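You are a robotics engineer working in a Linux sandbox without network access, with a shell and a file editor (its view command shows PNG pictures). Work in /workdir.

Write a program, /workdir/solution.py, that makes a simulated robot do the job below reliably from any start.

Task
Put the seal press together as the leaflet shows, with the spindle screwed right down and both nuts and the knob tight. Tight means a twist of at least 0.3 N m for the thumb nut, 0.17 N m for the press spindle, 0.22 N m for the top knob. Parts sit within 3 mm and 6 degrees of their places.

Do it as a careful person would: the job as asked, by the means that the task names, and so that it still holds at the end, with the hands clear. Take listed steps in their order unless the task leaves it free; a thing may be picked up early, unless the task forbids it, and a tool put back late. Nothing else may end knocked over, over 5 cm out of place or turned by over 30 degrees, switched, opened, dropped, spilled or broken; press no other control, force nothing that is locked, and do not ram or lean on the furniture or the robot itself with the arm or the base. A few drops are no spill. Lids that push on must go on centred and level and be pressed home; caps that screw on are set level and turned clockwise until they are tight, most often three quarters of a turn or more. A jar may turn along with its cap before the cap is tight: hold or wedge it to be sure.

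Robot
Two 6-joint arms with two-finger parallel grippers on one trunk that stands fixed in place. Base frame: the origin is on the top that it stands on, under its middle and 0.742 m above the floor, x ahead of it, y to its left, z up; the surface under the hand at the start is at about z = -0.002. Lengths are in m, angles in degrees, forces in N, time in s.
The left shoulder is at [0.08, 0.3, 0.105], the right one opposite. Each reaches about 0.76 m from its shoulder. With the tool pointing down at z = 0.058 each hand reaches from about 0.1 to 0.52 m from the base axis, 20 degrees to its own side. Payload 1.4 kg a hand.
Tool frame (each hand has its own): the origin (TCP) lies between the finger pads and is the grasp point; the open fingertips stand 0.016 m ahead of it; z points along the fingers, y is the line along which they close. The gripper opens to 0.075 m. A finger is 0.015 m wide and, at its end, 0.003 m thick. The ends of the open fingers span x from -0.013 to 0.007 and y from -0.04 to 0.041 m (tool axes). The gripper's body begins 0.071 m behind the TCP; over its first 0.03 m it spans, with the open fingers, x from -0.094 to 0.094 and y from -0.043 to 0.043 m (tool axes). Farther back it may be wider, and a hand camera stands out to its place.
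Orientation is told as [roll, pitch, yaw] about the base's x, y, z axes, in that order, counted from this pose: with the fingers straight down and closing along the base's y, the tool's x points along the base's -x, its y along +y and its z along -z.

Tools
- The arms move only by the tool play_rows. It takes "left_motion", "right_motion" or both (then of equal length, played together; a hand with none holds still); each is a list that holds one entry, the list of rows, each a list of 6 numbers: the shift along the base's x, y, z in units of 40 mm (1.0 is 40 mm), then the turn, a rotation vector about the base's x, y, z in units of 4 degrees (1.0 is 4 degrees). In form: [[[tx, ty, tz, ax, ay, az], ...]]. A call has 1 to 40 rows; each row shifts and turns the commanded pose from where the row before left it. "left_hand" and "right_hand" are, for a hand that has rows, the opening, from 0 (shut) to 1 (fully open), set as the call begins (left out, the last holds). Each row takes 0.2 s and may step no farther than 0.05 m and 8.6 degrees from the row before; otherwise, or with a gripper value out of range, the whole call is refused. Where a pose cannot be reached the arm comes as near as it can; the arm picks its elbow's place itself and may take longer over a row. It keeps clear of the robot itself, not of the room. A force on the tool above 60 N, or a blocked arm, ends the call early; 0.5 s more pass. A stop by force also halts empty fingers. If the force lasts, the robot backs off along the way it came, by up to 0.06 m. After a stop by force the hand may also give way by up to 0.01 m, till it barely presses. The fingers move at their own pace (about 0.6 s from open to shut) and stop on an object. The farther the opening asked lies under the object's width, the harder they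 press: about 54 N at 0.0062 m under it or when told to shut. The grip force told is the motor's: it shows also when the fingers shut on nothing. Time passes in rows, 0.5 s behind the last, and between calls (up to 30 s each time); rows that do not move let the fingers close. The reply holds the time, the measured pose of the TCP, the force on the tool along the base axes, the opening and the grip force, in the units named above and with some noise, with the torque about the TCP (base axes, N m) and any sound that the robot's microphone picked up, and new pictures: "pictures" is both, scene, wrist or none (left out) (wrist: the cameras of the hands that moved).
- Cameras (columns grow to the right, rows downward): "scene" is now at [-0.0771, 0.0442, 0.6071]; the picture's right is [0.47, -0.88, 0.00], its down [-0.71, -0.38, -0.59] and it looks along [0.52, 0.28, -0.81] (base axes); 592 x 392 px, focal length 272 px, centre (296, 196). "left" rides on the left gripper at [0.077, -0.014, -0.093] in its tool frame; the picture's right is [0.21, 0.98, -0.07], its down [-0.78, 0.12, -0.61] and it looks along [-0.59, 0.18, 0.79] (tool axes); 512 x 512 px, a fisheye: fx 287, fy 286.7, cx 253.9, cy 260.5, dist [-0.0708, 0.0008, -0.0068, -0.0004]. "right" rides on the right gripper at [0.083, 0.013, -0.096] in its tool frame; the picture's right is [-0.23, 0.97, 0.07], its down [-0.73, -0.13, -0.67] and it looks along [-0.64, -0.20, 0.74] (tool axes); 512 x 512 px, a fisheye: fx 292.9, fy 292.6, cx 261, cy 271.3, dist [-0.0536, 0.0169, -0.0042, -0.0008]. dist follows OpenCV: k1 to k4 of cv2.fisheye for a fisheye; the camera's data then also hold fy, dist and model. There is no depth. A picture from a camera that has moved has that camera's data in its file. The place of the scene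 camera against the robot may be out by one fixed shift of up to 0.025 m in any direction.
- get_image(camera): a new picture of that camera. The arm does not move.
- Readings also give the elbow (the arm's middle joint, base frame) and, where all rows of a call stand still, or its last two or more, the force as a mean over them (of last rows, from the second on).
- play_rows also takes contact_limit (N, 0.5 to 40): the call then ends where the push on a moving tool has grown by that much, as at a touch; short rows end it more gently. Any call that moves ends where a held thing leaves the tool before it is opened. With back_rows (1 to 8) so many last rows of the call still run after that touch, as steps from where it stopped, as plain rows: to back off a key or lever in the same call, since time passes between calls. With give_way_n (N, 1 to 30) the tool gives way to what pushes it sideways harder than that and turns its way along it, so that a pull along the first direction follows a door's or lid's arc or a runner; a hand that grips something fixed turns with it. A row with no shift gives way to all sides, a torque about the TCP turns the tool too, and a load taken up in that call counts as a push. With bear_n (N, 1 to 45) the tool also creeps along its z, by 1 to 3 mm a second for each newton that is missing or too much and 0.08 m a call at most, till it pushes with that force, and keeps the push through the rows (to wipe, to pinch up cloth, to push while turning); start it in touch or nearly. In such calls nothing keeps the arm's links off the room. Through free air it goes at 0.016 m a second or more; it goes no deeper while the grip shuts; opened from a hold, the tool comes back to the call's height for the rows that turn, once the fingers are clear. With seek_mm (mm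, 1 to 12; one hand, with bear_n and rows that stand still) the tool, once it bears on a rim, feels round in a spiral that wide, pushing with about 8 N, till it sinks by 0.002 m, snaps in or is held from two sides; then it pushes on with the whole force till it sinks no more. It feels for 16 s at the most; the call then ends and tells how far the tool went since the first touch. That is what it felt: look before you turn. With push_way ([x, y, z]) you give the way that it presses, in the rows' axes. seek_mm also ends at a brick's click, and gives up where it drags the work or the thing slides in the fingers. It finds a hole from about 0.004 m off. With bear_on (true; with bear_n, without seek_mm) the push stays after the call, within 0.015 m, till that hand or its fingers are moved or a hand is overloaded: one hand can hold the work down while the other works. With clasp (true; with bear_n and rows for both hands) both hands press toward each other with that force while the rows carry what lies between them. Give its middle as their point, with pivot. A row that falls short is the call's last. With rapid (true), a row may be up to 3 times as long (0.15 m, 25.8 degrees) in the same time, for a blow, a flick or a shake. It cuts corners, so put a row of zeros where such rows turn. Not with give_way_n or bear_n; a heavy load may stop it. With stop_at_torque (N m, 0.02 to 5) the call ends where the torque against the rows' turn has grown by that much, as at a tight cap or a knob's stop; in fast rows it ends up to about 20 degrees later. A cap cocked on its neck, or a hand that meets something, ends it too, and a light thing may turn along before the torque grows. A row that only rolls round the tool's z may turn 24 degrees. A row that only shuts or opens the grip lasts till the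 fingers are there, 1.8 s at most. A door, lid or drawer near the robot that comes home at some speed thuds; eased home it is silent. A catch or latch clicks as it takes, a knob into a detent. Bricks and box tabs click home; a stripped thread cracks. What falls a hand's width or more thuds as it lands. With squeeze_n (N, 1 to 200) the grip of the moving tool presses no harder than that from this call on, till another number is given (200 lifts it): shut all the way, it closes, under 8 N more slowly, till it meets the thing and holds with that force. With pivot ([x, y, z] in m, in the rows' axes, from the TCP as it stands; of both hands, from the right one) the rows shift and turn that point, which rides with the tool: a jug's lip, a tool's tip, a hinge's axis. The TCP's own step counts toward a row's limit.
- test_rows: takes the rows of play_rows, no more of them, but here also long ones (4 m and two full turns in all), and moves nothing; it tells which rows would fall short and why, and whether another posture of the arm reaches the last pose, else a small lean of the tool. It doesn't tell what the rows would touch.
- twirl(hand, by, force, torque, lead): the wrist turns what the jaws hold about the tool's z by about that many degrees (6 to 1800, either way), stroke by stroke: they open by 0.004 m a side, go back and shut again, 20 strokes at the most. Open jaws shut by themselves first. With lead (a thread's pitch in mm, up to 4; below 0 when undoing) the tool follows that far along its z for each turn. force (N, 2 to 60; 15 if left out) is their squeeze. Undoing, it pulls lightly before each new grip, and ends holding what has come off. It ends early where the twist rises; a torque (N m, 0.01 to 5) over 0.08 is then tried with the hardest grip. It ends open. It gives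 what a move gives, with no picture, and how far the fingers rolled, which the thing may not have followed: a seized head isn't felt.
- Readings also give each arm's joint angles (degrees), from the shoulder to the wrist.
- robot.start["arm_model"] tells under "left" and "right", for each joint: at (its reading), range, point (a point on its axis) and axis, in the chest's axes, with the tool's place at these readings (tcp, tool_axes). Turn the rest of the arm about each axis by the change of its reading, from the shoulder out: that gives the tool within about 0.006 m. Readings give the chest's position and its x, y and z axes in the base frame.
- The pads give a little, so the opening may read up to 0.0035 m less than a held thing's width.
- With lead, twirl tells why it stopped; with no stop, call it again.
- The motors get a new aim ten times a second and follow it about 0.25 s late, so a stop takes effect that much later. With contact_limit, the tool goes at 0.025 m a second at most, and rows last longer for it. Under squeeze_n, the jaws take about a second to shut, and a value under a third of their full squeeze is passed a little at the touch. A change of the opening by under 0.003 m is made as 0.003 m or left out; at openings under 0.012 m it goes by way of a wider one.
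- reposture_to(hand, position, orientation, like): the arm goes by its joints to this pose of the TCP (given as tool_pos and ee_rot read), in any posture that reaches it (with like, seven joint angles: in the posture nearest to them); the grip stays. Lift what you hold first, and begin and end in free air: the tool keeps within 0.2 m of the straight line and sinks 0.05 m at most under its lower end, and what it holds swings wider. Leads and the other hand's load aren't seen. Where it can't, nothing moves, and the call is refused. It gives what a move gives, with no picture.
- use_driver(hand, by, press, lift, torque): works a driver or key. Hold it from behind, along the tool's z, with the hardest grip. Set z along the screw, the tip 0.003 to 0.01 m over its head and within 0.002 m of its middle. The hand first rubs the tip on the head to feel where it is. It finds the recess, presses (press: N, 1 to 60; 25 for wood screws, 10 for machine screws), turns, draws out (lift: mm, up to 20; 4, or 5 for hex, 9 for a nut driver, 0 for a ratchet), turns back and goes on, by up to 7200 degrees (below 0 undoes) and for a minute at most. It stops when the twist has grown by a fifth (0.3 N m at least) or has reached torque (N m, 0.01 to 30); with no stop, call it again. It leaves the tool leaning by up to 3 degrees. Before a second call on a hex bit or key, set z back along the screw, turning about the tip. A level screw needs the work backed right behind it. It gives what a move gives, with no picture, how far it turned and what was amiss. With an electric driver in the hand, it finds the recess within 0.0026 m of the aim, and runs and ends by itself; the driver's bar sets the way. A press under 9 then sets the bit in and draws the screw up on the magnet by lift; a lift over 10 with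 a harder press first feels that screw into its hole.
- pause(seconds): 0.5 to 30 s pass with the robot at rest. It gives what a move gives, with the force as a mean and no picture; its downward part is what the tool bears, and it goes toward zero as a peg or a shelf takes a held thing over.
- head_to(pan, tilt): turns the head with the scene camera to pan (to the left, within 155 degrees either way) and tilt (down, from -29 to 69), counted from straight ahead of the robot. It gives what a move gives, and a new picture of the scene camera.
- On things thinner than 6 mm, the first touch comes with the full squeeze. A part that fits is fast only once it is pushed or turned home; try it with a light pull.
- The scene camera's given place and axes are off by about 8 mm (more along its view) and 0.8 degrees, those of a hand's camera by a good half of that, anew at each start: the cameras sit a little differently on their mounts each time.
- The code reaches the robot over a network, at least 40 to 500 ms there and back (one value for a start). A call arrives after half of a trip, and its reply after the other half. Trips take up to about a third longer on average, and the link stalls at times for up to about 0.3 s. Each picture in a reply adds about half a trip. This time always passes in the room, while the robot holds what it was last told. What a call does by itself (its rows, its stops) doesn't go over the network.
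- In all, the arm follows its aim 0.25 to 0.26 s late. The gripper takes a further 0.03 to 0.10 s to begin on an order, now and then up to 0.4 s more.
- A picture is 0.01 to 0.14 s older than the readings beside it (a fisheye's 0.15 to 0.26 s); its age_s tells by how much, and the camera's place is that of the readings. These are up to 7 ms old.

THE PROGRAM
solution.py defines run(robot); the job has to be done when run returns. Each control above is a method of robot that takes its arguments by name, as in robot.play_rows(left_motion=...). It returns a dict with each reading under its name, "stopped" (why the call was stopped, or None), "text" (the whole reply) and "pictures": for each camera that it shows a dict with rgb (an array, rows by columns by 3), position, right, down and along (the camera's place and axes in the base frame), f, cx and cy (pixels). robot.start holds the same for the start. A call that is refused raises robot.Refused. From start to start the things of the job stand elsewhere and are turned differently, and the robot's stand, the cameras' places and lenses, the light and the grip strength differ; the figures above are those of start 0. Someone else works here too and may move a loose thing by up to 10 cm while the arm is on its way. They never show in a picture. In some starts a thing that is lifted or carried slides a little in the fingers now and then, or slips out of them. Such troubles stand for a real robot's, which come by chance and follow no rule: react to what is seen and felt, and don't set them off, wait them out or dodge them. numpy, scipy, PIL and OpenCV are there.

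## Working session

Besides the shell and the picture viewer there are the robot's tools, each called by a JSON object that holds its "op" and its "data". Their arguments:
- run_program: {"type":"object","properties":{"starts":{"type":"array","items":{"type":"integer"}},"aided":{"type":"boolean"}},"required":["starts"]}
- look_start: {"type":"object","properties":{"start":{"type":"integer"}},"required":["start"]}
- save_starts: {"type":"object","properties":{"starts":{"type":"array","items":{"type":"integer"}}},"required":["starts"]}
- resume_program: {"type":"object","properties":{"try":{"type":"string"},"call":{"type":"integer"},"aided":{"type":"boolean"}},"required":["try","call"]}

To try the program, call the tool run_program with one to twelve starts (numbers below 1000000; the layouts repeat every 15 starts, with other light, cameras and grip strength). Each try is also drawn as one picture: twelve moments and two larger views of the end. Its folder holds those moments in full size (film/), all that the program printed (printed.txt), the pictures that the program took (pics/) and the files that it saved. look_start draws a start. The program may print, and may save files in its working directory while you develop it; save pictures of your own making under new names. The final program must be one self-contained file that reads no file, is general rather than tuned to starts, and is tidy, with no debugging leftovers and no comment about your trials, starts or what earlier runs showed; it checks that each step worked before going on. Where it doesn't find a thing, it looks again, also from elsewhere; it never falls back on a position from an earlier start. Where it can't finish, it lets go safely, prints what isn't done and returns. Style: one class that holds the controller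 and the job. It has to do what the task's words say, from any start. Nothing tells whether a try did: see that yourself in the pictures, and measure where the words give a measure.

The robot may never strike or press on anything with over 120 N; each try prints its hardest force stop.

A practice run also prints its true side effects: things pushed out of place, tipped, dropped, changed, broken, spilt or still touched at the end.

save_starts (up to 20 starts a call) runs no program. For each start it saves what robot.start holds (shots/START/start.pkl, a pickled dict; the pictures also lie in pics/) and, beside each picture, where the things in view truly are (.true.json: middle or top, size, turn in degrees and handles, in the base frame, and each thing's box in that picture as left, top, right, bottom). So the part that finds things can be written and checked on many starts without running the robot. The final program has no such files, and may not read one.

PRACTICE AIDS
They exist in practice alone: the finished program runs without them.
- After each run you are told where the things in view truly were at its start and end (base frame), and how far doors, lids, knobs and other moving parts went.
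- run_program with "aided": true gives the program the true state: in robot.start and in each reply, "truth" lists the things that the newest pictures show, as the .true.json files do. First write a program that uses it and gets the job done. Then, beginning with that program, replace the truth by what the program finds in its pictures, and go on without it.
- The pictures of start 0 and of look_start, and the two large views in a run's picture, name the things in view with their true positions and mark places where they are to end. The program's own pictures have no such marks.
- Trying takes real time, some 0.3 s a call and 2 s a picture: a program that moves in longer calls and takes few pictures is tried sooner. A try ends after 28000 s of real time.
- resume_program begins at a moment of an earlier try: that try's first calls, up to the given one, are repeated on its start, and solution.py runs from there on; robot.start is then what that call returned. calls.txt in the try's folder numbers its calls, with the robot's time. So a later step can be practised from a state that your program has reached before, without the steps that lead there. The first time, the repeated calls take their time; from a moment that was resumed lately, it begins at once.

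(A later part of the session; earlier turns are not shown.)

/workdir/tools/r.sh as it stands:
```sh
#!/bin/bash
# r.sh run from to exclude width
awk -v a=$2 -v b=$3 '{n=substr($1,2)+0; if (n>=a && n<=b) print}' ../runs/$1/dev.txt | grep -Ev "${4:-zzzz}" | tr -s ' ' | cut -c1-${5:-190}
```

{"op": "run_program", "data": {"starts": [189,190,191,192,193,194,195,196,197,198,200,201], "aided": true}}

```text
start 189: the program ran to its end; ended at 1558 s after 837 calls; force stops 0; side effects: none; picture: runs/060_start189/film.png
truly, at the start (base frame, m): counter die middle [0.137, 0.217, 0.001], turned -115.0 degrees; spring sleeve middle [0.322, 0.116, 0.009], turned -2.0 degrees; spring sleeve middle [0.178, -0.019, 0.009], turned 123.0 degrees; die plate middle [0.363, 0.521, 0.009], turned -5.0 degrees; press bridge middle [0.672, 0.302, 0.003], turned 101.0 degrees; fly arm middle [0.181, 0.356, 0.006], turned -49.0 degrees; thumb nut middle [0.297, 0.418, 0.0], turned 141.0 degrees; thumb nut middle [0.128, 0.07, 0.0], turned -145.0 degrees; press spindle middle [0.394, 0.113, 0.008], turned 157.0 degrees; top knob middle [0.439, 0.325, 0.006], turned 68.0 degrees; leaflet middle [0.537, 0.022, 0.115], turned -137.0 degrees; spindle block middle [0.209, 0.074, 0.01], turned -145.0 degrees
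truly, at the end (base frame, m): spring sleeve middle [0.287, 0.188, 0.032], turned 10.0 degrees; die plate middle [0.332, 0.23, 0.052], turned -137.0 degrees; press bridge middle [0.332, 0.231, 0.088], turned -137.0 degrees; fly arm middle [0.332, 0.231, 0.135], turned -12.0 degrees; thumb nut middle [0.286, 0.188, 0.104], turned 28.0 degrees; thumb nut middle [0.378, 0.274, 0.104], turned -116.0 degrees; press spindle middle [0.332, 0.231, 0.105], turned 78.0 degrees; top knob middle [0.332, 0.231, 0.145], turned -159.0 degrees; spindle block middle [0.209, 0.074, 0.01], turned -145.0 degrees
Trouble: the left arm stopped in row 8 (left hand): the held thing left the tool; the commanded pose is now the measured one.
The seal press is put together.

start 190: the program ran to its end; ended at 1351 s after 816 calls; force stops 0; side effects: none; picture: runs/060_start190/film.png
truly, at the start (base frame, m): counter die middle [0.096, 0.003, 0.005], turned -123.0 degrees; spring sleeve middle [0.167, 0.353, 0.013], turned -7.0 degrees; spring sleeve middle [0.654, 0.269, 0.013], turned 40.0 degrees; die plate middle [0.517, 0.397, 0.013], turned 158.0 degrees; press bridge middle [0.4, 0.494, 0.007], turned -173.0 degrees; fly arm middle [0.205, -0.097, 0.009], turned 61.0 degrees; thumb nut middle [0.17, 0.127, 0.004], turned 145.0 degrees; thumb nut middle [0.091, 0.115, 0.004], turned -99.0 degrees; press spindle middle [0.316, 0.027, 0.034], turned -170.0 degrees; top knob middle [0.255, 0.252, 0.01], turned 85.0 degrees; spindle block middle [0.316, 0.027, 0.013], turned -156.0 degrees; leaflet middle [0.596, 0.014, 0.139], turned -135.0 degrees
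truly, at the end (base frame, m): counter die middle [0.317, 0.211, 0.021], turned -107.0 degrees; spring sleeve middle [0.273, 0.167, 0.035], turned -114.0 degrees; die plate middle [0.317, 0.21, 0.055], turned -135.0 degrees; press bridge middle [0.317, 0.21, 0.091], turned -134.0 degrees; fly arm middle [0.317, 0.21, 0.136], turned 154.0 degrees; thumb nut middle [0.273, 0.167, 0.106], turned -85.0 degrees; thumb nut middle [0.361, 0.254, 0.106], turned 59.0 degrees; press spindle middle [0.317, 0.21, 0.106], turned 64.0 degrees; top knob middle [0.317, 0.21, 0.147], turned -154.0 degrees; spindle block middle [0.317, 0.025, 0.013], turned -156.0 degrees
Trouble: the sleeve is not where it was.
The seal press is put together.

start 191: the program ran to its end; ended at 1857 s after 1183 calls; force stops 0; side effects: none; picture: runs/060_start191/film.png
truly, at the start (base frame, m): counter die middle [0.524, -0.326, 0.009], turned 15.0 degrees; spring sleeve middle [0.133, -0.016, 0.017], turned 29.0 degrees; spring sleeve middle [0.669, -0.254, 0.017], turned 30.0 degrees; die plate middle [0.308, 0.097, 0.017], turned 152.0 degrees; press bridge middle [0.115, -0.135, 0.011], turned 148.0 degrees; fly arm middle [0.468, -0.057, 0.014], turned 168.0 degrees; thumb nut middle [0.192, 0.053, 0.008], turned 45.0 degrees; thumb nut middle [0.571, -0.267, 0.008], turned -21.0 degrees; press spindle middle [0.596, -0.141, 0.016], turned 15.0 degrees; top knob middle [0.246, 0.244, 0.014], turned -96.0 degrees; spindle block middle [0.494, -0.224, 0.018], turned -17.0 degrees; leaflet middle [0.553, 0.114, 0.134], turned -42.0 degrees
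truly, at the end (base frame, m): counter die middle [0.338, -0.133, 0.026], turned 61.0 degrees; spring sleeve middle [0.387, -0.176, 0.04], turned -29.0 degrees; spring sleeve middle [0.289, -0.091, 0.04], turned 67.0 degrees; die plate middle [0.337, -0.133, 0.061], turned -41.0 degrees; press bridge middle [0.338, -0.132, 0.099], turned -40.0 degrees; fly arm middle [0.338, -0.131, 0.146], turned -128.0 degrees; thumb nut middle [0.387, -0.175, 0.114], turned 10.0 degrees; thumb nut middle [0.289, -0.091, 0.114], turned 9.0 degrees; press spindle middle [0.338, -0.132, 0.115], turned 52.0 degrees; top knob middle [0.338, -0.132, 0.157], turned -38.0 degrees; spindle block middle [0.494, -0.224, 0.018], turned -17.0 degrees
Trouble: the plate is not where it was.
The seal press is put together.

start 192: the program ran to its end; ended at 1497 s after 929 calls; force stops 0; side effects: none; picture: runs/060_start192/film.png
truly, at the start (base frame, m): counter die middle [0.521, -0.504, 0.005], turned 30.0 degrees; spring sleeve middle [0.174, 0.084, 0.013], turned -28.0 degrees; die plate middle [0.448, -0.115, 0.013], turned -54.0 degrees; press bridge middle [0.165, -0.096, 0.007], turned -152.0 degrees; fly arm middle [0.738, -0.32, 0.01], turned -104.0 degrees; thumb nut middle [0.258, -0.364, 0.004], turned 70.0 degrees; thumb nut middle [0.07, 0.048, 0.004], turned -2.0 degrees; press spindle middle [0.518, -0.441, 0.012], turned -71.0 degrees; top knob middle [0.256, 0.004, 0.01], turned 149.0 degrees; spindle block middle [0.534, -0.35, 0.014], turned -71.0 degrees; leaflet middle [0.587, -0.007, 0.133], turned -54.0 degrees
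truly, at the end (base frame, m): counter die middle [0.354, -0.21, 0.021], turned 60.0 degrees; spring sleeve middle [0.316, -0.163, 0.035], turned 176.0 degrees; spring sleeve middle [0.394, -0.258, 0.035], turned -90.0 degrees; die plate middle [0.355, -0.21, 0.055], turned -51.0 degrees; press bridge middle [0.355, -0.21, 0.09], turned 129.0 degrees; fly arm middle [0.355, -0.21, 0.135], turned -148.0 degrees; thumb nut middle [0.394, -0.257, 0.105], turned -12.0 degrees; thumb nut middle [0.316, -0.163, 0.105], turned -176.0 degrees; press spindle middle [0.355, -0.21, 0.105], turned -60.0 degrees; top knob middle [0.355, -0.21, 0.145], turned 162.0 degrees; spindle block middle [0.534, -0.35, 0.014], turned -71.0 degrees
The seal press is put together.

start 193: the program ran to its end; ended at 1557 s after 837 calls; force stops 0; side effects: none; picture: runs/060_start193/film.png
truly, at the start (base frame, m): counter die middle [0.11, 0.085, 0.006], turned -139.0 degrees; spring sleeve middle [0.07, -0.089, 0.014], turned 166.0 degrees; spring sleeve middle [0.486, -0.433, 0.014], turned 65.0 degrees; die plate middle [0.497, -0.27, 0.014], turned -88.0 degrees; press bridge middle [0.316, 0.217, 0.008], turned -145.0 degrees; fly arm middle [0.421, -0.078, 0.011], turned 57.0 degrees; thumb nut middle [0.262, -0.279, 0.005], turned -168.0 degrees; thumb nut middle [0.33, -0.388, 0.005], turned -103.0 degrees; press spindle middle [0.411, -0.215, 0.013], turned 3.0 degrees; top knob middle [0.204, -0.08, 0.011], turned -142.0 degrees; spindle block middle [0.348, -0.308, 0.015], turned 36.0 degrees; leaflet middle [0.654, -0.142, 0.133], turned -85.0 degrees
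truly, at the end (base frame, m): counter die middle [0.297, -0.118, 0.022], turned 152.0 degrees; spring sleeve middle [0.303, -0.18, 0.036], turned 125.0 degrees; spring sleeve middle [0.292, -0.056, 0.036], turned 178.0 degrees; die plate middle [0.297, -0.117, 0.056], turned -85.0 degrees; press bridge middle [0.298, -0.117, 0.092], turned -85.0 degrees; fly arm middle [0.297, -0.117, 0.138], turned 30.0 degrees; thumb nut middle [0.303, -0.179, 0.107], turned -39.0 degrees; thumb nut middle [0.292, -0.056, 0.107], turned 91.0 degrees; press spindle middle [0.298, -0.117, 0.108], turned 31.0 degrees; top knob middle [0.298, -0.117, 0.148], turned 49.0 degrees; spindle block middle [0.348, -0.308, 0.015], turned 36.0 degrees
Trouble: the sleeve is not where it was.
Trouble: the right arm stopped in row 4 (right hand): the held thing left the tool; the commanded pose is now the measured one.
The seal press is put together.

start 194: the program ran to its end; ended at 1513 s after 949 calls; force stops 0; side effects: none; picture: runs/060_start194/film.png
truly, at the start (base frame, m): counter die middle [0.171, 0.14, 0.003], turned -99.0 degrees; spring sleeve middle [0.386, -0.004, 0.011], turned 90.0 degrees; spring sleeve middle [0.069, -0.088, 0.011], turned -91.0 degrees; die plate middle [0.555, 0.245, 0.011], turned -116.0 degrees; press bridge middle [0.404, 0.475, 0.005], turned 44.0 degrees; fly arm middle [0.221, -0.136, 0.007], turned -145.0 degrees; thumb nut middle [0.475, 0.094, 0.002], turned -92.0 degrees; thumb nut middle [0.07, 0.127, 0.002], turned -120.0 degrees; press spindle middle [0.283, 0.036, 0.01], turned -58.0 degrees; top knob middle [0.412, 0.295, 0.008], turned -52.0 degrees; leaflet middle [0.543, -0.081, 0.134], turned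 -139.0 degrees; spindle block middle [0.185, 0.001, 0.011], turned -92.0 degrees
truly, at the end (base frame, m): counter die middle [0.311, 0.152, 0.019], turned -57.0 degrees; spring sleeve middle [0.265, 0.111, 0.033], turned 92.0 degrees; die plate middle [0.311, 0.151, 0.053], turned 42.0 degrees; press bridge middle [0.311, 0.151, 0.089], turned 41.0 degrees; fly arm middle [0.311, 0.151, 0.134], turned -52.0 degrees; thumb nut middle [0.264, 0.111, 0.104], turned 94.0 degrees; thumb nut middle [0.358, 0.193, 0.104], turned 128.0 degrees; press spindle middle [0.311, 0.151, 0.105], turned -141.0 degrees; top knob middle [0.311, 0.151, 0.145], turned 131.0 degrees; spindle block middle [0.185, 0.001, 0.011], turned -92.0 degrees
Trouble: the bridge is not where it was.
The seal press is put together.

start 195: the program ran to its end; ended at 1684 s after 943 calls; force stops 0; side effects: none; picture: runs/060_start195/film.png
truly, at the start (base frame, m): counter die middle [0.233, 0.085, 0.006], turned -48.0 degrees; spring sleeve middle [0.654, 0.193, 0.014], turned -17.0 degrees; spring sleeve middle [0.098, -0.004, 0.014], turned 104.0 degrees; die plate middle [0.244, 0.224, 0.014], turned 58.0 degrees; press bridge middle [0.612, 0.515, 0.008], turned 173.0 degrees; fly arm middle [0.314, -0.038, 0.01], turned -122.0 degrees; thumb nut middle [0.473, 0.364, 0.005], turned 141.0 degrees; thumb nut middle [0.06, 0.137, 0.005], turned 29.0 degrees; press spindle middle [0.186, 0.02, 0.034], turned -139.0 degrees; top knob middle [0.415, 0.289, 0.011], turned 62.0 degrees; spindle block middle [0.186, 0.02, 0.014], turned -150.0 degrees; leaflet middle [0.685, 0.015, 0.139], turned -132.0 degrees
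truly, at the end (base frame, m): counter die middle [0.37, 0.166, 0.021], turned -39.0 degrees; spring sleeve middle [0.329, 0.126, 0.034], turned -62.0 degrees; spring sleeve middle [0.412, 0.206, 0.034], turned -169.0 degrees; die plate middle [0.37, 0.165, 0.052], turned 44.0 degrees; press bridge middle [0.371, 0.165, 0.086], turned -135.0 degrees; fly arm middle [0.371, 0.165, 0.128], turned -15.0 degrees; thumb nut middle [0.33, 0.126, 0.1], turned -124.0 degrees; thumb nut middle [0.412, 0.206, 0.1], turned 139.0 degrees; press spindle middle [0.371, 0.165, 0.1], turned -104.0 degrees; top knob middle [0.371, 0.165, 0.138], turned -105.0 degrees; spindle block middle [0.187, 0.019, 0.014], turned -151.0 degrees
Trouble: the left arm stopped in row 4 (left hand): the held thing left the tool; the commanded pose is now the measured one.
Trouble: the knob does not catch its thread.
The seal press is put together.

start 196: the program ran to its end; ended at 3278 s after 1251 calls; force stops 0; side effects: none; picture: runs/060_start196/film.png
truly, at the start (base frame, m): counter die middle [0.079, 0.157, 0.009], turned 40.0 degrees; spring sleeve middle [0.565, -0.179, 0.017], turned 21.0 degrees; spring sleeve middle [0.189, -0.006, 0.017], turned 43.0 degrees; die plate middle [0.686, -0.294, 0.017], turned 41.0 degrees; press bridge middle [0.246, 0.065, 0.011], turned -41.0 degrees; fly arm middle [0.318, -0.29, 0.013], turned -78.0 degrees; thumb nut middle [0.469, -0.275, 0.008], turned -36.0 degrees; thumb nut middle [0.516, -0.345, 0.008], turned -39.0 degrees; press spindle middle [0.519, -0.103, 0.016], turned -153.0 degrees; top knob middle [0.198, -0.162, 0.014], turned -78.0 degrees; spindle block middle [0.556, -0.268, 0.018], turned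 -26.0 degrees; leaflet middle [0.59, 0.079, 0.141], turned -45.0 degrees
truly, at the end (base frame, m): counter die middle [0.386, -0.164, 0.026], turned -17.0 degrees; spring sleeve middle [0.434, -0.209, 0.041], turned 21.0 degrees; spring sleeve middle [0.337, -0.12, 0.041], turned 122.0 degrees; die plate middle [0.386, -0.164, 0.062], turned -43.0 degrees; press bridge middle [0.386, -0.165, 0.1], turned 136.0 degrees; fly arm middle [0.318, -0.29, 0.013], turned -78.0 degrees; thumb nut middle [0.434, -0.209, 0.116], turned -70.0 degrees; thumb nut middle [0.307, -0.276, 0.018], turned -5.0 degrees; press spindle middle [0.519, -0.103, 0.016], turned -153.0 degrees; top knob middle [0.198, -0.162, 0.014], turned -78.0 degrees; spindle block middle [0.556, -0.268, 0.018], turned -26.0 degrees
Trouble: the right arm stopped in row 1 (right hand): the held thing left the tool; the commanded pose is now the measured one.
Trouble: the nut is not to be found.
Trouble: the nut is not to be found.
Trouble: the nut is not to be found.
Trouble: the nut is not to be found.
Trouble: the nut is not to be found.
Trouble: the nut is not to be found.
Trouble: the nut is not to be found.
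Trouble: the nut is not to be found.
Trouble: the nut is not to be found.
Trouble: the nut is not to be found.
Trouble: the nut is not to be found.
Trouble: the nut is not to be found.
Trouble: the nut is not to be found.
Trouble: the nut is not to be found.
Trouble: the nut is not to be found.
Trouble: the nut is not to be found.
Trouble: the nut is not to be found.
Trouble: the nut is not to be found.
Trouble: the nut is not to be found.
Stopped: the nut could not be fitted. Not done: nut, spindle, fly arm, knob

start 197: the program ran to its end; ended at 1582 s after 775 calls; force stops 0; side effects: none; picture: runs/060_start197/film.png
truly, at the start (base frame, m): counter die middle [0.285, -0.45, 0.0], turned -60.0 degrees; spring sleeve middle [0.129, 0.124, 0.008], turned 12.0 degrees; spring sleeve middle [0.202, -0.15, 0.008], turned 24.0 degrees; die plate middle [0.205, 0.199, 0.008], turned -66.0 degrees; press bridge middle [0.407, 0.152, 0.002], turned 68.0 degrees; fly arm middle [0.435, -0.304, 0.004], turned -74.0 degrees; thumb nut middle [0.182, -0.206, -0.001], turned -84.0 degrees; thumb nut middle [0.217, -0.393, -0.001], turned -99.0 degrees; press spindle middle [0.275, -0.291, 0.006], turned 162.0 degrees; top knob middle [0.329, -0.026, 0.005], turned 150.0 degrees; spindle block middle [0.322, -0.36, 0.008], turned -39.0 degrees; leaflet middle [0.59, -0.272, 0.126], turned -86.0 degrees
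truly, at the end (base frame, m): counter die middle [0.28, -0.163, 0.016], turned 7.0 degrees; spring sleeve middle [0.281, -0.103, 0.029], turned -8.0 degrees; spring sleeve middle [0.281, -0.224, 0.029], turned -37.0 degrees; die plate middle [0.281, -0.163, 0.049], turned -89.0 degrees; press bridge middle [0.281, -0.164, 0.084], turned 90.0 degrees; fly arm middle [0.281, -0.164, 0.128], turned 22.0 degrees; thumb nut middle [0.281, -0.223, 0.098], turned 50.0 degrees; thumb nut middle [0.281, -0.102, 0.098], turned 174.0 degrees; press spindle middle [0.281, -0.164, 0.099], turned -68.0 degrees; top knob middle [0.281, -0.164, 0.138], turned 167.0 degrees; spindle block middle [0.322, -0.36, 0.008], turned -39.0 degrees; leaflet middle [0.59, -0.272, 0.126], turned -86.0 degrees
Trouble: the die is not where it was.
The seal press is put together.

start 198: the program ran to its end; ended at 1363 s after 805 calls; force stops 0; side effects: none; picture: runs/060_start198/film.png
truly, at the start (base frame, m): counter die middle [0.211, -0.237, 0.007], turned -135.0 degrees; spring sleeve middle [0.346, -0.497, 0.015], turned 87.0 degrees; spring sleeve middle [0.163, 0.009, 0.015], turned -61.0 degrees; die plate middle [0.43, -0.106, 0.015], turned -154.0 degrees; press bridge middle [0.222, 0.254, 0.009], turned -57.0 degrees; fly arm middle [0.49, -0.261, 0.011], turned -96.0 degrees; thumb nut middle [0.314, 0.162, 0.006], turned -79.0 degrees; press spindle middle [0.326, -0.385, 0.013], turned 143.0 degrees; top knob middle [0.086, 0.015, 0.012], turned 138.0 degrees; spindle block middle [0.37, -0.282, 0.015], turned -81.0 degrees; leaflet middle [0.622, -0.007, 0.122], turned -84.0 degrees
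truly, at the end (base frame, m): counter die middle [0.309, -0.097, 0.023], turned -120.0 degrees; spring sleeve middle [0.316, -0.161, 0.038], turned 164.0 degrees; die plate middle [0.31, -0.098, 0.058], turned -84.0 degrees; press bridge middle [0.31, -0.096, 0.096], turned -85.0 degrees; fly arm middle [0.309, -0.096, 0.143], turned -113.0 degrees; thumb nut middle [0.316, -0.161, 0.111], turned 94.0 degrees; thumb nut middle [0.304, -0.033, 0.111], turned -162.0 degrees; press spindle middle [0.31, -0.096, 0.112], turned 157.0 degrees; top knob middle [0.31, -0.096, 0.153], turned -149.0 degrees; spindle block middle [0.37, -0.282, 0.015], turned -81.0 degrees
Trouble: the right arm stopped in row 4 (right hand): the held thing left the tool; the commanded pose is now the measured one.
The seal press is put together.

start 200: the program ran to its end; ended at 1888 s after 933 calls; force stops 0; side effects: none; picture: runs/060_start200/film.png
truly, at the start (base frame, m): counter die middle [0.387, -0.062, 0.003], turned 96.0 degrees; spring sleeve middle [0.611, -0.351, 0.011], turned 87.0 degrees; spring sleeve middle [0.348, 0.103, 0.011], turned 4.0 degrees; die plate middle [0.212, -0.172, 0.011], turned -55.0 degrees; press bridge middle [0.235, 0.207, 0.005], turned 44.0 degrees; fly arm middle [0.516, -0.134, 0.008], turned -43.0 degrees; thumb nut middle [0.408, -0.155, 0.002], turned -49.0 degrees; thumb nut middle [0.353, -0.292, 0.002], turned -6.0 degrees; press spindle middle [0.446, -0.263, 0.033], turned 62.0 degrees; top knob middle [0.239, 0.016, 0.008], turned 142.0 degrees; spindle block middle [0.446, -0.263, 0.012], turned -39.0 degrees; leaflet middle [0.54, 0.13, 0.121], turned -52.0 degrees
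truly, at the end (base frame, m): counter die middle [0.31, -0.131, 0.019], turned 107.0 degrees; spring sleeve middle [0.272, -0.082, 0.033], turned 160.0 degrees; spring sleeve middle [0.348, -0.178, 0.033], turned 78.0 degrees; die plate middle [0.31, -0.13, 0.053], turned -51.0 degrees; press bridge middle [0.31, -0.13, 0.088], turned -52.0 degrees; fly arm middle [0.31, -0.13, 0.133], turned 32.0 degrees; thumb nut middle [0.349, -0.178, 0.103], turned -117.0 degrees; thumb nut middle [0.272, -0.083, 0.103], turned -144.0 degrees; press spindle middle [0.31, -0.13, 0.104], turned -58.0 degrees; top knob middle [0.31, -0.13, 0.144], turned 90.0 degrees; spindle block middle [0.447, -0.264, 0.012], turned -39.0 degrees
Trouble: the plate is not where it was.
The seal press is put together.

start 201: the program ran to its end; ended at 1278 s after 686 calls; force stops 0; side effects: none; picture: runs/060_start201/film.png
truly, at the start (base frame, m): counter die middle [0.391, 0.502, 0.002], turned -108.0 degrees; spring sleeve middle [0.128, 0.117, 0.009], turned 46.0 degrees; spring sleeve middle [0.246, -0.142, 0.009], turned 171.0 degrees; die plate middle [0.119, 0.528, 0.009], turned 140.0 degrees; press bridge middle [0.198, 0.405, 0.004], turned 167.0 degrees; fly arm middle [0.37, 0.152, 0.006], turned 125.0 degrees; thumb nut middle [0.132, -0.017, 0.001], turned -54.0 degrees; thumb nut middle [0.246, 0.011, 0.001], turned 98.0 degrees; press spindle middle [0.325, -0.035, 0.03], turned -30.0 degrees; top knob middle [0.396, 0.306, 0.006], turned 93.0 degrees; leaflet middle [0.599, 0.12, 0.135], turned -88.0 degrees; spindle block middle [0.325, -0.035, 0.01], turned -55.0 degrees
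truly, at the end (base frame, m): counter die middle [0.263, 0.192, 0.017], turned -160.0 degrees; spring sleeve middle [0.262, 0.133, 0.03], turned 68.0 degrees; spring sleeve middle [0.263, 0.251, 0.03], turned -97.0 degrees; die plate middle [0.262, 0.191, 0.049], turned -91.0 degrees; press bridge middle [0.262, 0.192, 0.084], turned 89.0 degrees; fly arm middle [0.262, 0.191, 0.127], turned 115.0 degrees; thumb nut middle [0.263, 0.251, 0.098], turned 117.0 degrees; thumb nut middle [0.262, 0.133, 0.098], turned -141.0 degrees; press spindle middle [0.262, 0.192, 0.099], turned -65.0 degrees; top knob middle [0.262, 0.192, 0.137], turned -144.0 degrees; spindle block middle [0.328, -0.038, 0.01], turned -54.0 degrees
Trouble: the fly arm is not where it was.
The seal press is put together.
```

```bash
cd /workdir/tools && export OMP_NUM_THREADS=1 OPENBLAS_NUM_THREADS=1; grep -n "TROUBLE\|MARK" ../runs/060_start196/dev.txt | head -16 | cut -c1-200; n=$(grep "TROUBLE" ../runs/060_start196/dev.txt | head -1 | sed 's/\[\([0-9]*\).*/\1/'); ./r.sh 060_start196 $((n-2)) $((n+24)) "see (base|knob|block|spindle|die|plate|bridge|sleeve)" 190 | head -70
```

```text
112:[13 37s] === MARK die cpu 12 wall 52
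168:[53 106s] === MARK sleeve cpu 19 wall 149
237:[123 206s] === MARK sleeve cpu 29 wall 269
296:[177 290s] === MARK plate cpu 35 wall 382
348:[289 441s] === MARK bridge cpu 44 wall 548
391:[328 511s] === MARK nut cpu 51 wall 632
467:[411 710s] === MARK nut cpu 58 wall 854
493:[471 791s] !!! TROUBLE the right arm stopped in row 1 (right hand): the held thing left the tool; the commanded pose is now the measured one @ fit>bring>travel>glide
494:[477 798s] === MARK recovered cpu 63 wall 942
612:[510 909s] !!! TROUBLE the nut is not to be found @ fit>prepare>make_ready>locate
613:[510 909s] === MARK recovered cpu 96 wall 1069
734:[551 1040s] !!! TROUBLE the nut is not to be found @ fit>prepare>make_ready>locate
735:[551 1040s] === MARK recovered cpu 132 wall 1197
850:[592 1172s] !!! TROUBLE the nut is not to be found @ fit>prepare>make_ready>locate
851:[592 1172s] === MARK recovered cpu 168 wall 1346
966:[633 1302s] !!! TROUBLE the nut is not to be found @ fit>prepare>make_ready>locate
[470 790s] TEXT ['heard: thud']
[471 791s] STOPPED play_rows stopped in row 1 (right hand): the held thing left the tool; the commanded pose is now the measured one
[471 791s] !!! TROUBLE the right arm stopped in row 1 (right hand): the held thing left the tool; the commanded pose is now the measured one @ fit>bring>travel>glide
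[477 798s] === MARK recovered cpu 63 wall 942
[477 798s] > height_on_seat nut 62
[477 798s] < height_on_seat None w 12.0 F [1.5 0.5 -0.6] M [-0.04 -0.05 -0.03] tcp [300.8 -269.6 200.7] [0.307 -0.276 0.018] yaw -5.0 tilt 0
[477 798s] > make_ready nut 62
[477 798s] > locate nut
[479 801s] see fly arm OK sc 0.89 sh 1.00 len 617 d 0.21 chi 3 [-0.4 0.3 -0.1 -0.2 0.3 -0.1] err [-1.1 4.7 0.3] true [0.318 -0.29 0.013] yaw -78.0 tilt 0
[479 801s] see cand nut face 90 m -0.00 sc 0.52 col 0.27 sh 0.64 len 93 [230. -178. 14.]
[479 801s] not found ['nut']
[479 801s] see nut no sc 0.26 sh 1.00 len 134 d 0.20 chi -1 [-0.1 -0.9 0. 0. 0. 0.1] err [-3.7 5.7 -10.6] true [0.307 -0.276 0.018] yaw -5.0 tilt 0
[481 808s] see fly arm OK sc 0.89 sh 1.00 len 505 d 0.26 chi 1 [-0.2 0.3 0.5 -0.2 0.1 -0.] err [-1.2 4.6 0.3] true [0.318 -0.29 0.013] yaw -78.0 tilt 0
[481 808s] see nut OK sc 0.96 sh 0.75 len 73 d 0.25 chi 0 [0.3 -0.1 0.4 -0.1 0.2 -0.] err [-0.4 2.5 -1.9] true [0.434 -0.209 0.116] yaw -70.0 tilt 0
[481 808s] see cand nut face 90 m 0.00 sc 0.64 col 0.31 sh 0.61 len 65 [222. -170. 14.]
[481 808s] not found ['nut']
[483 814s] see fly arm OK sc 0.93 sh 1.00 len 165 d 0.72 chi 1 [0.4 0.8 0.1 -0.2 -0. -0.1] err [-1.2 4.7 0.3] true [0.318 -0.29 0.013] yaw -78.0 tilt 0
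[483 814s] see nut no sc 0.53 sh 0.99 len 34 d 0.69 chi -1 [-0.1 -0. -0.3 0. -0. -0.] err [-0.4 2.5 -1.8] true [0.434 -0.209 0.116] yaw -70.0 tilt 0
[483 814s] see cand nut face 90 m -0.00 sc 0.46 col 0.44 sh 0.84 len 47 [-72. 308. 14.]
[483 814s] see cand nut face 90 m -0.00 sc 0.54 col 0.49 sh 0.66 len 41 [-56. 292. 14.]
[483 814s] not found ['nut']
[485 820s] see fly arm OK sc 0.90 sh 1.00 len 471 d 0.27 chi 2 [-0.7 0.1 0.5 -0.4 0.1 0.2] err [-1.2 4.6 0.3] true [0.318 -0.29 0.013] yaw -78.0 tilt 0
[485 820s] not found ['nut']
[487 826s] see cand nut face 0 m 0.00 sc 0.52 col 0.10 sh 1.00 len 59 [220. -496. -1.]
[487 826s] see cand nut face 0 m 0.00 sc 0.53 col 0.40 sh 0.72 len 49 [140. -424. -1.]
[487 826s] see cand nut face 90 m -0.00 sc 0.48 col 0.14 sh 1.00 len 61 [211. -487. 14.]
[487 826s] not found ['nut']
[489 831s] see cand nut face 90 m -0.00 sc 0.51 col 0.61 sh 0.99 len 73 [292. -560. 14.]
[489 831s] see cand nut face 90 m -0.00 sc 0.49 col 0.42 sh 1.00 len 68 [312. -612. 14.]
[489 831s] see cand nut face 90 m -0.00 sc 0.57 col 0.52 sh 1.00 len 69 [328. -596. 14.]
[489 831s] see cand nut face 90 m -0.00 sc 0.57 col 0.63 sh 1.00 len 64 [372. -668. 14.]
[489 831s] see cand nut face 90 m -0.00 sc 0.55 col 0.43 sh 1.00 len 59 [388. -652. 14.]
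[489 831s] not found ['nut']
[491 839s] not found ['nut']
[493 848s] see fly arm OK sc 0.94 sh 1.00 len 200 d 0.74 chi 1 [0.7 1.2 0.7 -0.1 0.1 -0.1] err [-1.2 4.5 0.2] true [0.318 -0.29 0.013] yaw -78.0 tilt 0
[493 848s] see nut no sc 0.55 sh 1.00 len 40 d 0.70 chi -1 [0.1 -0.4 -0.2 0. 0. 0.] err [-0.3 2.4 -1.8] true [0.434 -0.209 0.116] yaw -70.0 tilt 0
[493 848s] see cand nut face 90 m -0.00 sc 0.45 col 0.60 sh 1.00 len 53 [-72. 276. 14.]
[493 848s] see cand nut face 90 m -0.00 sc 0.54 col 0.52 sh 0.64 len 33 [-56. 296. 14.]
[493 848s] not found ['nut']
[495 853s] see fly arm OK sc 0.61 sh 0.54 len 272 d 0.25 chi 1 [-0.3 -0.5 -0.3 -0.1 0.1 0.] err [-1.2 4.4 0.2] true [0.318 -0.29 0.013] yaw -78.0 tilt 0
[495 853s] see nut no sc 0.55 sh 0.54 len 113 d 0.13 chi -1 [0.6 -0.9 -0.3 -0.6 -1.4 0.4] err [-0.3 2.4 -1.8] true [0.434 -0.209 0.116] yaw -70.0 tilt 0
[495 853s] not found ['nut']
```

```bash
cd /workdir/tools && export OMP_NUM_THREADS=1 OPENBLAS_NUM_THREADS=1; python show.py 060_start196 "[479,481,485]" 1.1 - 3 1; cat ../src/20_shapes.py | sed -n 1,200p
```

```text
# ---------------------------------------------------------------- shapes (in mm, for a kit of size 1)

def solid(paint, corners, spacing=2.2):
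    """A convex solid with its faces' planes and with points strung along its edges."""
    corners = np.asarray(corners, float) * MM
    hull = ConvexHull(corners, qhull_options="Qt C-1e-9")
    planes, face = np.unique(hull.equations.round(7), axis=0, return_inverse=True)
    face = face.ravel()
    marks = []
    for (index, triangle), side in product(enumerate(hull.simplices), range(3)):
        faces = face[index], face[hull.neighbors[index, side]]
        if faces[0] < faces[1]:
            start, end = corners[np.delete(triangle, side)]
            count = int(norm(end - start) / (spacing * MM)) + 1
            run = (end - start) / count
            marks += [[*(start + run * (step + 0.5)), *run, *faces] for step in range(count)]
    marks = np.array(marks)
    middle = corners.mean(0)
    return Record(paint=paint, corners=corners, middle=middle, radius=norm(corners - middle).max(), planes=planes,
                  points=marks[:, :3], runs=marks[:, 3:6], faces=marks[:, 6:].astype(int))


def lathe(paint, profile, x=0, y=0, sides=24):
    angles = np.arange(sides) * 2 * np.pi / sides
    gain = 3 / (2 + np.cos(np.pi / sides))
    return solid(paint, [[x + gain * r * np.cos(a), y + gain * r * np.sin(a), z] for r, z in profile for a in angles])


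def disc(paint, radius, z, x=0, y=0, sides=24):
    return lathe(paint, [(radius, z - 0.05), (radius, z + 0.05)], x, y, sides)


def box(paint, length, width, low, high, x=0, y=0, spacing=2.2):
    return solid(paint, list(product((x - length / 2, x + length / 2), (y - width / 2, y + width / 2), (low, high))),
                 spacing)


def moved(shape, frame, size=1.0):
    grown = frame @ np.diag([size, size, size, 1])
    result = []
    for part in shape:
        normals = part.planes[:, :3] @ frame[:3, :3].T
        result.append(Record(paint=part.paint, corners=carry(grown, part.corners), middle=carry(grown, part.middle),
                             planes=np.c_[normals, size * part.planes[:, 3] - normals @ frame[:3, 3]],
                             radius=size * part.radius, points=carry(grown, part.points),
                             runs=part.runs @ grown[:3, :3].T, faces=part.faces))
    return result


def finger(side):
    cuts = [[(x, side * y, z) for x in (6.5, back) for y in (inner, outer)] for z, back, inner, outer in
            ((13.6, -5.5, -0.17, 2.87), (-12.3, -28.2, 0.54, 7.5), (-55.3, -68.6, 4, 25.4), (-66, -68.6, 4, 25.4))]
    return [solid("finger", cuts[0] + cuts[1]), solid("finger", cuts[1] + cuts[2] + cuts[3])]


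POSTS = (-62, 62)
BALL = [(15 * np.sin(a), 12 - 14.9 * np.cos(a)) for a in (np.arange(8) + 0.5) * np.pi / 8]
FINGERS = {side: finger(side) for side in (-1, 1)}
SHAPES = {
    "base": [box("green", 219.8, 89.6, 0.7, 14.7),
             disc("steel", 27.9, 21.9, sides=36), disc("green", 20.7, 22, sides=36),
             *(disc("steel", 5.4, 19.2, x, y, 12) for x in (-98.1, 98.1) for y in (-32.1, 32.1)),
             *(lathe("steel", [(6.9, 22), (6.9, 83.7), (5.9, 84.7)], x, sides=16) for x in POSTS),
             *(lathe("steel", [(3.9, 84.7), (3.9, 108.1), (3.1, 108.9)], x, sides=16) for x in POSTS)],
    "die": [lathe("copper", [(19.5, 0), (20, 1), (20, 17.2), (19.2, 18)], sides=32)],
    "sleeve": [lathe("red", [(12.5, 0), (12.5, 34)]), disc("hole", 7.5, 34)],
    "plate": [box("polish", 156, 41.6, 14.2, 28.3), lathe("black", [(10.9, 28.3), (10.9, 34)]),
              lathe("brass", [(19.8, 0), (19.8, 14.2)]),
              *(disc("hole", 7.8, z, x) for x in POSTS for z in (14.2, 28.3))],
    "bridge": [box("green", 156, 35.7, 0, 18.1), lathe("brass", [(14.9, 18.1), (14.9, 22.3)]), disc("hole", 8.6, 22.3),
               disc("hole", 8.6, 0), *(disc("hole", 4.8, z, x, sides=12) for x in POSTS for z in (0, 18.1))],
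    "nut": [lathe("brass", [(13.5, 5.3), (14.2, 6), (14.2, 15.3), (13.5, 16)], sides=32),
            lathe("brass", [(8, 0), (8, 5.3)]), disc("hole", 4.2, 0, sides=12)],
    "spindle": [lathe("steel", [(15.1, 29.8), (15.8, 30.5), (15.8, 49.2), (15.1, 49.9)], sides=32),
                lathe("thread", [(7.3, 0), (7.3, 29.8)], sides=16), box("square", 11.3, 11.3, 49.9, 58.4),
                lathe("square", [(3.8, 58.4), (3.8, 66.2), (3.2, 66.8)], sides=16)],
    "fly arm": [box("black", 146, 15.8, 0, 9.8), box("black", 25.9, 25.9, 0, 9.9),
                *(lathe("brass", BALL, x, sides=18) for x in (-82, 82))],
    "knob": [lathe("black", [(10, 10.6), (14.4, 11.8), (14.4, 23), (13.4, 24.6), (6, 28)]),
             lathe("black", [(9.8, 0), (9.8, 10.6)])],
    "block": [box("wood", 60, 60, 0, 35.4)],
}
PALE = ("steel", "thread", "square", "polish", "wood")  # paints that may look much like the table
ROUND = ("die", "sleeve", "nut", "knob", "spindle")
```

View /workdir/tmp/a.png

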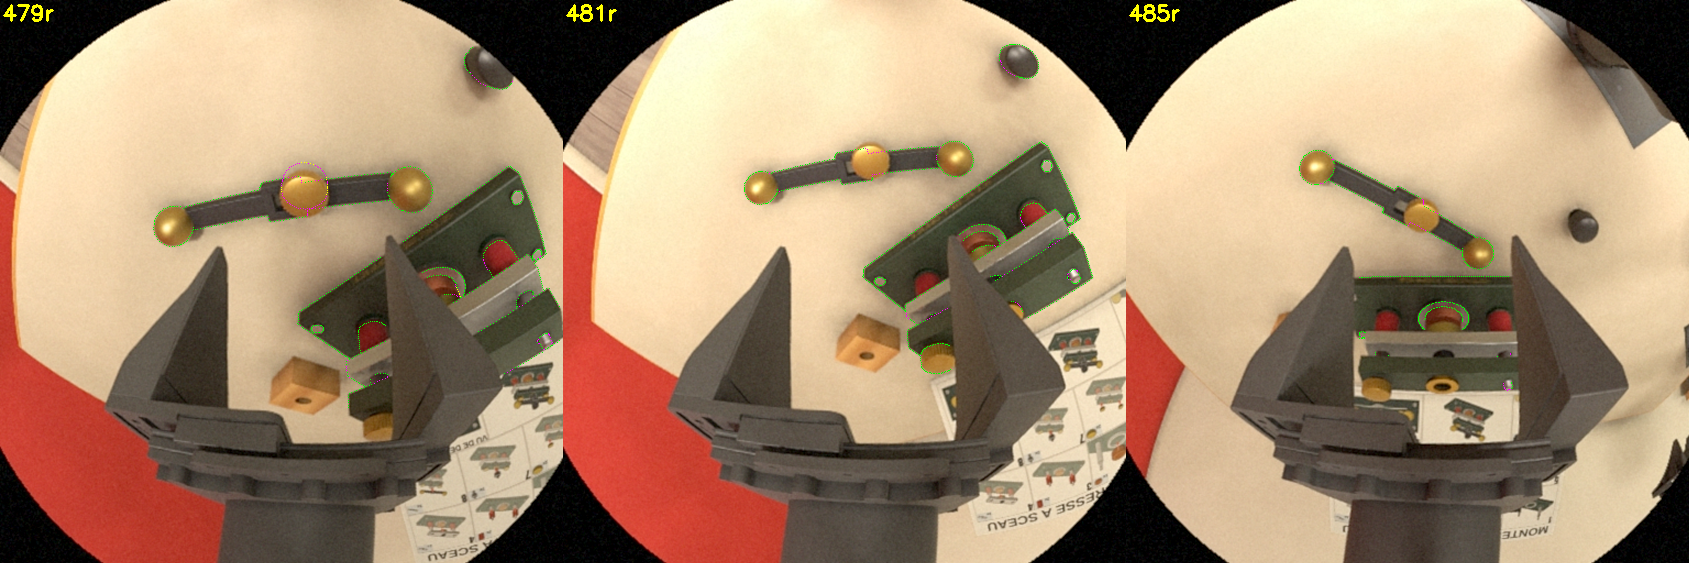

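```bash
cd /workdir && sed -n 1,95p src/35_detect.py; cat src/30_fit.py
```

```text
# ---------------------------------------------------------------- colours

PAINTS = {  # logarithms of red to green, of green to blue and of brightness to the table's: their means and spreads
    "black": ((0.12, 0.05, -1.8), (0.2, 0.22, 0.75)), "hole": ((0.7, 0.1, -2), (1.5, 0.8, 0.9)),
    "green": ((-0.3, 0.24, -1.7), (0.25, 0.24, 0.7)), "brass": ((0.55, 1.25, -0.8), (0.3, 0.5, 0.75)),
    "copper": ((1.17, 0.75, -1.15), (0.32, 0.42, 0.7)), "red": ((1.6, 0.1, -1.15), (0.45, 0.45, 0.7)),
    "steel": ((0.1, 0.05, -0.5), (0.22, 0.25, 0.9)), "square": ((0.08, 0, -0.35), (0.22, 0.25, 0.9)),
    "thread": ((0.08, 0, -0.1), (0.22, 0.25, 0.9)), "polish": ((0.17, 0, 0), (0.3, 0.3, 0.7)),
    "wood": ((0.5, 0.85, -0.6), (0.22, 0.45, 0.7)),
}


def tints(light, ground):
    """The colours as PAINTS gives them; half of the table's own tint is taken for the camera's cast."""
    light = light / np.sqrt(ground * ground.mean(-1, keepdims=True))
    red, green, blue = np.moveaxis(np.log(light + 0.03 + 0.03 * light.mean(-1, keepdims=True)), -1, 0)
    return np.stack([red - green, green - blue, (red + green + blue) / 3], -1)


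def paint_maps(picture, table, span):
    """How much each pixel looks like each paint (and unlike the table within span pixels of it), and like a rim."""
    filled = np.where(table[..., None], picture["rgb"], np.median(picture["rgb"][table > 0], 0).astype(np.uint8))
    ground = (cv2.medianBlur(filled, 2 * min(int(span), 120) + 1) / np.float32(160)) ** 2.2 + 1e-3
    tint, width = tints(picture["light"], ground), max(int(span / 40), 1) * 2 + 1
    plain = np.exp(-norm((tint - tints(ground, ground)) / np.float32([0.25, 0.3, 0.6])) ** 2)
    rough = np.clip(norm(cv2.morphologyEx(tint, cv2.MORPH_GRADIENT, np.ones((width, width)))) / 0.6 - 0.1, 0.05, 1)
    odd = {"polish": 1 - 0.4 * plain, "steel": rough, "thread": rough, "square": rough}
    return {"rim": rough, **{paint: odd.get(paint, 1 - 0.9 * plain) * np.exp(-norm((tint - mean) / spread) ** 2 / 6)
                             for paint, (mean, spread) in zip(PAINTS, np.float32(list(PAINTS.values())))}}


def top_points(shape, reach, count):
    """For each paint and for the rim, some points that show it from above within that reach of the origin."""
    grid = np.stack(np.meshgrid(np.arange(-114, 115, 2), np.arange(-48, 49, 2), 0), -1)[:, :, 0] * MM
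    ways = unit(grid.reshape(-1, 3) - 10 * Z)
    depth, which = cast(shape, 10 * Z, ways)
    rim = cv2.erode(np.uint8(which >= 0).reshape(grid.shape[:2]), np.ones((3, 3))).ravel() == 0
    near = np.random.default_rng(0).permutation(np.flatnonzero((which >= 0) & (norm(grid).ravel() < reach)))
    points, paints = 10 * Z + ways[near] * depth[near, None], np.array([part.paint for part in shape])[which[near]]
    groups = {"rim": rim[near], **{paint: paints == paint for paint in np.unique(paints)}}
    return {paint: points[group][:count] for paint, group in groups.items() if group.any()}


def paint_shares(picture, maps, probes, frames):
    """How well each paint bears out each of these poses (in the camera's axes)."""
    return np.array([sample(maps[paint], project(picture, carry(frames, points))).mean(1)
                     for paint, points in probes.items()])


def leaflet_face(across, up):
    """Points of a leaflet of width 1, from the middle of its front edge."""
    return np.stack([across, 0.36 * up, 0.015 + 0.617 * up], -1)


def find_leaflet(picture, frame):
    """Pose and width of the leaflet, a sheet with print up to its edges that stands behind that frame and faces it."""
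    tone = np.log(picture["light"] + 0.02)
    paper = cv2.morphologyEx(tone, cv2.MORPH_CLOSE, np.ones((7, 7)))
    ink = np.float32((paper - tone).mean(2) > 0.15) * picture["free"]
    ink = np.minimum(4 * cv2.GaussianBlur(ink, (0, 0), 4), 1)
    run = np.linspace(-0.47, 0.47, 12)
    rim = np.vstack([np.c_[run, 0 * run + side][:, ::order] for side in (-0.5, 0.5) for order in (1, -1)])
    marks = leaflet_face(*np.vstack([rim * scale + [0, 0.5] for scale in (0.5, 0.8, 1.15, 0.985, 1.015)]).T)
    random, span = np.random.default_rng(0), np.array([0.3, 0.12, 15 * DEG, 0.07])
    guesses = random.uniform(-1, 1, (10000, 4))
    for spread in 0.15 * 0.8 ** np.arange(12):
        x, y, spin, width = ([0, 0.24, 0, 0.42] + span * guesses.clip(-1, 1)).T
        poses = shift(x, y) @ turn(Z, spin)
        pixels = project(picture, carry(frame @ poses, marks * width[:, None, None]))
        inks, tones = sample(ink, pixels).reshape(-1, 5, len(rim)), sample(paper, pixels).reshape(-1, 5, len(rim), 3)
        edge = np.minimum(norm(tones[:, 3] - tones[:, 4]), 1) ** 0.5 * sample(picture["free"], pixels[:, -len(rim):])
        order = np.argsort(-(inks[:, 0] + inks[:, 1] - inks[:, 2] + 2 * edge).mean(1))[:100]
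        guesses = np.vstack([guesses[order], guesses[order.repeat(20)] + spread * random.normal(size=(2000, 4))])
    return poses[order[0]], width[order[0]]


# ---------------------------------------------------------------- fitting outlines

def cast(shape, eye, ways):
    """How far each ray goes, and which solid it meets first (-1 for none)."""
    depth, which = np.full(len(ways), np.inf), np.full(len(ways), -1)
    for index, part in enumerate(shape):
        towards = part.middle - eye
        near = np.flatnonzero(towards @ towards - (ways @ towards) ** 2 < part.radius ** 2)
        if len(near):
            slope = ways[near] @ part.planes[:, :3].T + 1e-12
            reach = -(part.planes[:, :3] @ eye + part.planes[:, 3]) / slope
            enter = np.where(slope < 0, reach, 0).max(1)
            hit = (enter < np.where(slope > 0, reach, np.inf).min(1)) & (enter < depth[near])
            depth[near[hit]], which[near[hit]] = enter[hit], index
    return depth, which


def outline(shape, eye, around=()):
    """Visible points where the paint changes, with the outline's run, its outward way and the contrast to expect."""
    rims = []
    for index, part in enumerate(shape):
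        front = (part.planes[:, :3] @ eye + part.planes[:, 3] > 0)[part.faces]
        rim = front[:, 0] != front[:, 1]
        rims.append((part.points[rim], part.runs[rim], np.full(rim.sum(), index)))
    points, runs, owner = map(np.concatenate, zip(*rims))
    outward = unit(np.cross(runs, points - eye))
    outward *= np.sign(((points - np.array([part.middle for part in shape])[owner]) * outward).sum(1))[:, None]
    sights = np.vstack([points + 0.4 * MM * outward, points - 0.2 * MM * outward]) - eye
    depth, which = (values.reshape(2, -1) for values in cast([*shape, *around], eye, unit(sights)))
    paints = np.array([part.paint for part in [*shape, *around]] + [""])
    seen = (depth[0] > norm(points - eye) - 1.2 * MM) & (paints[which[0]] != paints[owner]) & (which[1] == owner)
    return points[seen], runs[seen], outward[seen], np.where(np.isin(paints[owner[seen]], PALE), 5, 9)


def unshaded(colours, ground):
    """Stresses what a shadow on that ground can't explain."""
    ground = unit(ground)
    return 2.2 * colours - 1.4 * ground * (colours * ground).sum(-1, keepdims=True)


def find_edges(picture, marks, frame, reach, free):
    """For each point of an outline, the likeliest edge in the picture within reach (pixels)."""
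    points, runs, outward, contrast = marks
    if len(points) < 6:
        return None
    pixels, ahead, beside = project(picture, carry(frame, [points, points + runs / 10, points + 0.1 * MM * outward]))
    along = unit(ahead - pixels)
    across = along[:, ::-1] * [1, -1]
    gain = ((beside - pixels) * across).sum(1) / (0.1 * MM)
    length = np.minimum(10 * norm(ahead - pixels), 4)
    keep = (sample(free, pixels[None])[0] > 0) & (length > 0.15)
    if keep.sum() < 6:
        return None
    shown = length[keep].sum() / length.sum()
    points, outward, contrast, pixels, along, across, gain, length = (
        values[keep] for values in (points, outward, contrast, pixels, along, across, gain, length))
    steps = np.arange(-np.ceil(reach) - 1.5, np.ceil(reach) + 1.6, 0.5)
    line = pixels[:, None] + steps[:, None] * across[:, None]
    profile = sum(sample(picture["light"], line + side * along[:, None]) for side in (-1, 0, 1)) / 3
    behind = np.where(gain[:, None] > 0, profile[:, -4:].mean(1), profile[:, :4].mean(1))[:, None]
    slope = norm(unshaded(profile[:, 2:] - profile[:, :-2], behind))
    tone = unshaded(160 * np.sqrt(profile + 0.01), np.sqrt(behind + 0.01))
    peak = (slope[:, 1:-1] >= slope[:, :-2]) & (slope[:, 1:-1] > slope[:, 2:]) & (sample(free, line)[:, 2:-2] > 0)
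    strength = norm(tone[:, 3:-1] - tone[:, 1:-3]) * peak
    steps = steps[2:-2]
    rows, best = np.arange(len(pixels)), (strength ** 0.7 * np.exp(-(steps / reach) ** 2)).argmax(1)
    before, top, after = (slope[rows, best + step] for step in range(3))
    offset = steps[best] + np.clip(0.25 * (before - after) / np.minimum(before - 2 * top + after, -1e-9), -0.25, 0.25)
    return Record(pixels=pixels, across=across, length=length, shown=shown, offset=offset,
                  weight=length * np.clip(strength[rows, best] / contrast - 0.35, 0, 1),
                  slopes=np.c_[outward, np.cross(points, outward)] * gain[:, None])


def fit_outline(picture, marks, start, prior, doubt, reaches, free):
    """Moves an outline onto the picture's edges. Poses are in the camera's axes; doubt is the prior's covariance.
    The score is the share of the outline that shows; it has to show in every direction."""
    belief = np.linalg.inv(doubt)
    frame, edges = start, None
    for reach in reaches:
        edges = find_edges(picture, marks, frame, reach, free)
        if edges is None:
            return None
        pull = belief @ gap(prior, frame)
        edges.miss = edges.offset
        for width in np.linspace(reach / 2, max(reach / 6, 0.45), 5):
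            weight = edges.weight / 3 / (1 + (edges.miss / width) ** 2 / 2) ** 2 / max(width, 1.0) ** 2
            edges.knowledge = edges.slopes.T @ (edges.slopes * weight[:, None])
            step = np.linalg.solve(edges.knowledge + belief, edges.slopes.T @ (weight * edges.offset) - pull)
            edges.miss = edges.offset - edges.slopes @ step
        frame = nudge(frame, step)
    edges.frame = frame
    edges.support = edges.weight * np.exp(-edges.miss ** 2 / 2)
    facing = (edges.across @ turn(Z, np.arange(12) * 15 * DEG)[:, :2, 0].T) ** 4
    weakest = ((edges.support @ facing + 2) / (edges.length @ facing + 2)).min()
    edges.score = min(edges.support.sum() / edges.length.sum(), 1.5 * weakest)
    return edges


def square_vote(picture, frame):
    """A complex number whose angle is four times the turn of the spindle's square against that frame."""
    tone, square, vote = np.sqrt(picture["light"]), SHAPES["spindle"][2], 0
    for spin in np.arange(30) * 3 * DEG:
        turned = frame @ turn(Z, spin)
        eye = inverse(turned)[:3, 3]
        seen = cast(SHAPES["spindle"], eye, unit(square.points - eye))[0] > norm(square.points - eye) - 0.5 * MM
        pixels, ahead = project(picture, carry(turned, [square.points[seen], (square.points + square.runs)[seen]]))
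        along = unit(ahead - pixels)[:, None]
        line = pixels[:, None] + np.arange(-2, 3)[:, None] * along[..., ::-1] * [1, -1]
        before, after = sample(tone, line - along), sample(tone, line + along)
        sharpness = norm(np.diff(before + after, axis=1)).max(1) - norm(after - before).max(1)
        vote += max(sharpness.mean(), 0) ** 2 * np.exp(4j * spin)
    return vote


def engraving(picture, frame):
    """How much darker than its sides the picture is along the fine ring that is cut into the top of the die."""
    rings = np.multiply.outer((10.7, 12, 13.3), turn(Z, np.arange(90) * 4 * DEG)[:, :3, 0]) + 18 * Z
    light = sample(picture["light"], project(picture, carry(frame, rings * MM)))
    return np.log(light.mean(2) + 0.01).mean(1) @ (0.5, -1, 0.5)


def blot(mask, picture, shape, frame, rim=3):
    """Clears a shape, given in the camera's axes, and a rim round it out of a mask."""
    for part in shape:
        points = carry(frame, np.vstack([part.corners, part.points[::3]]))
        points = unit(points[points[:, 2] > 0.005])
        if len(points) > 2:
            ring = points[cv2.convexHull(np.float32(points[:, :2] / points[:, 2:]), returnPoints=False).ravel()]
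            ring = np.linspace(ring, np.roll(ring, -1, 0), 8, axis=1).reshape(-1, 3)
            pixels = [project(picture, ring).round().astype(np.int32)]
            cv2.polylines(cv2.fillPoly(mask, pixels, 0), pixels, True, 0, 2 * rim)
    return mask
```

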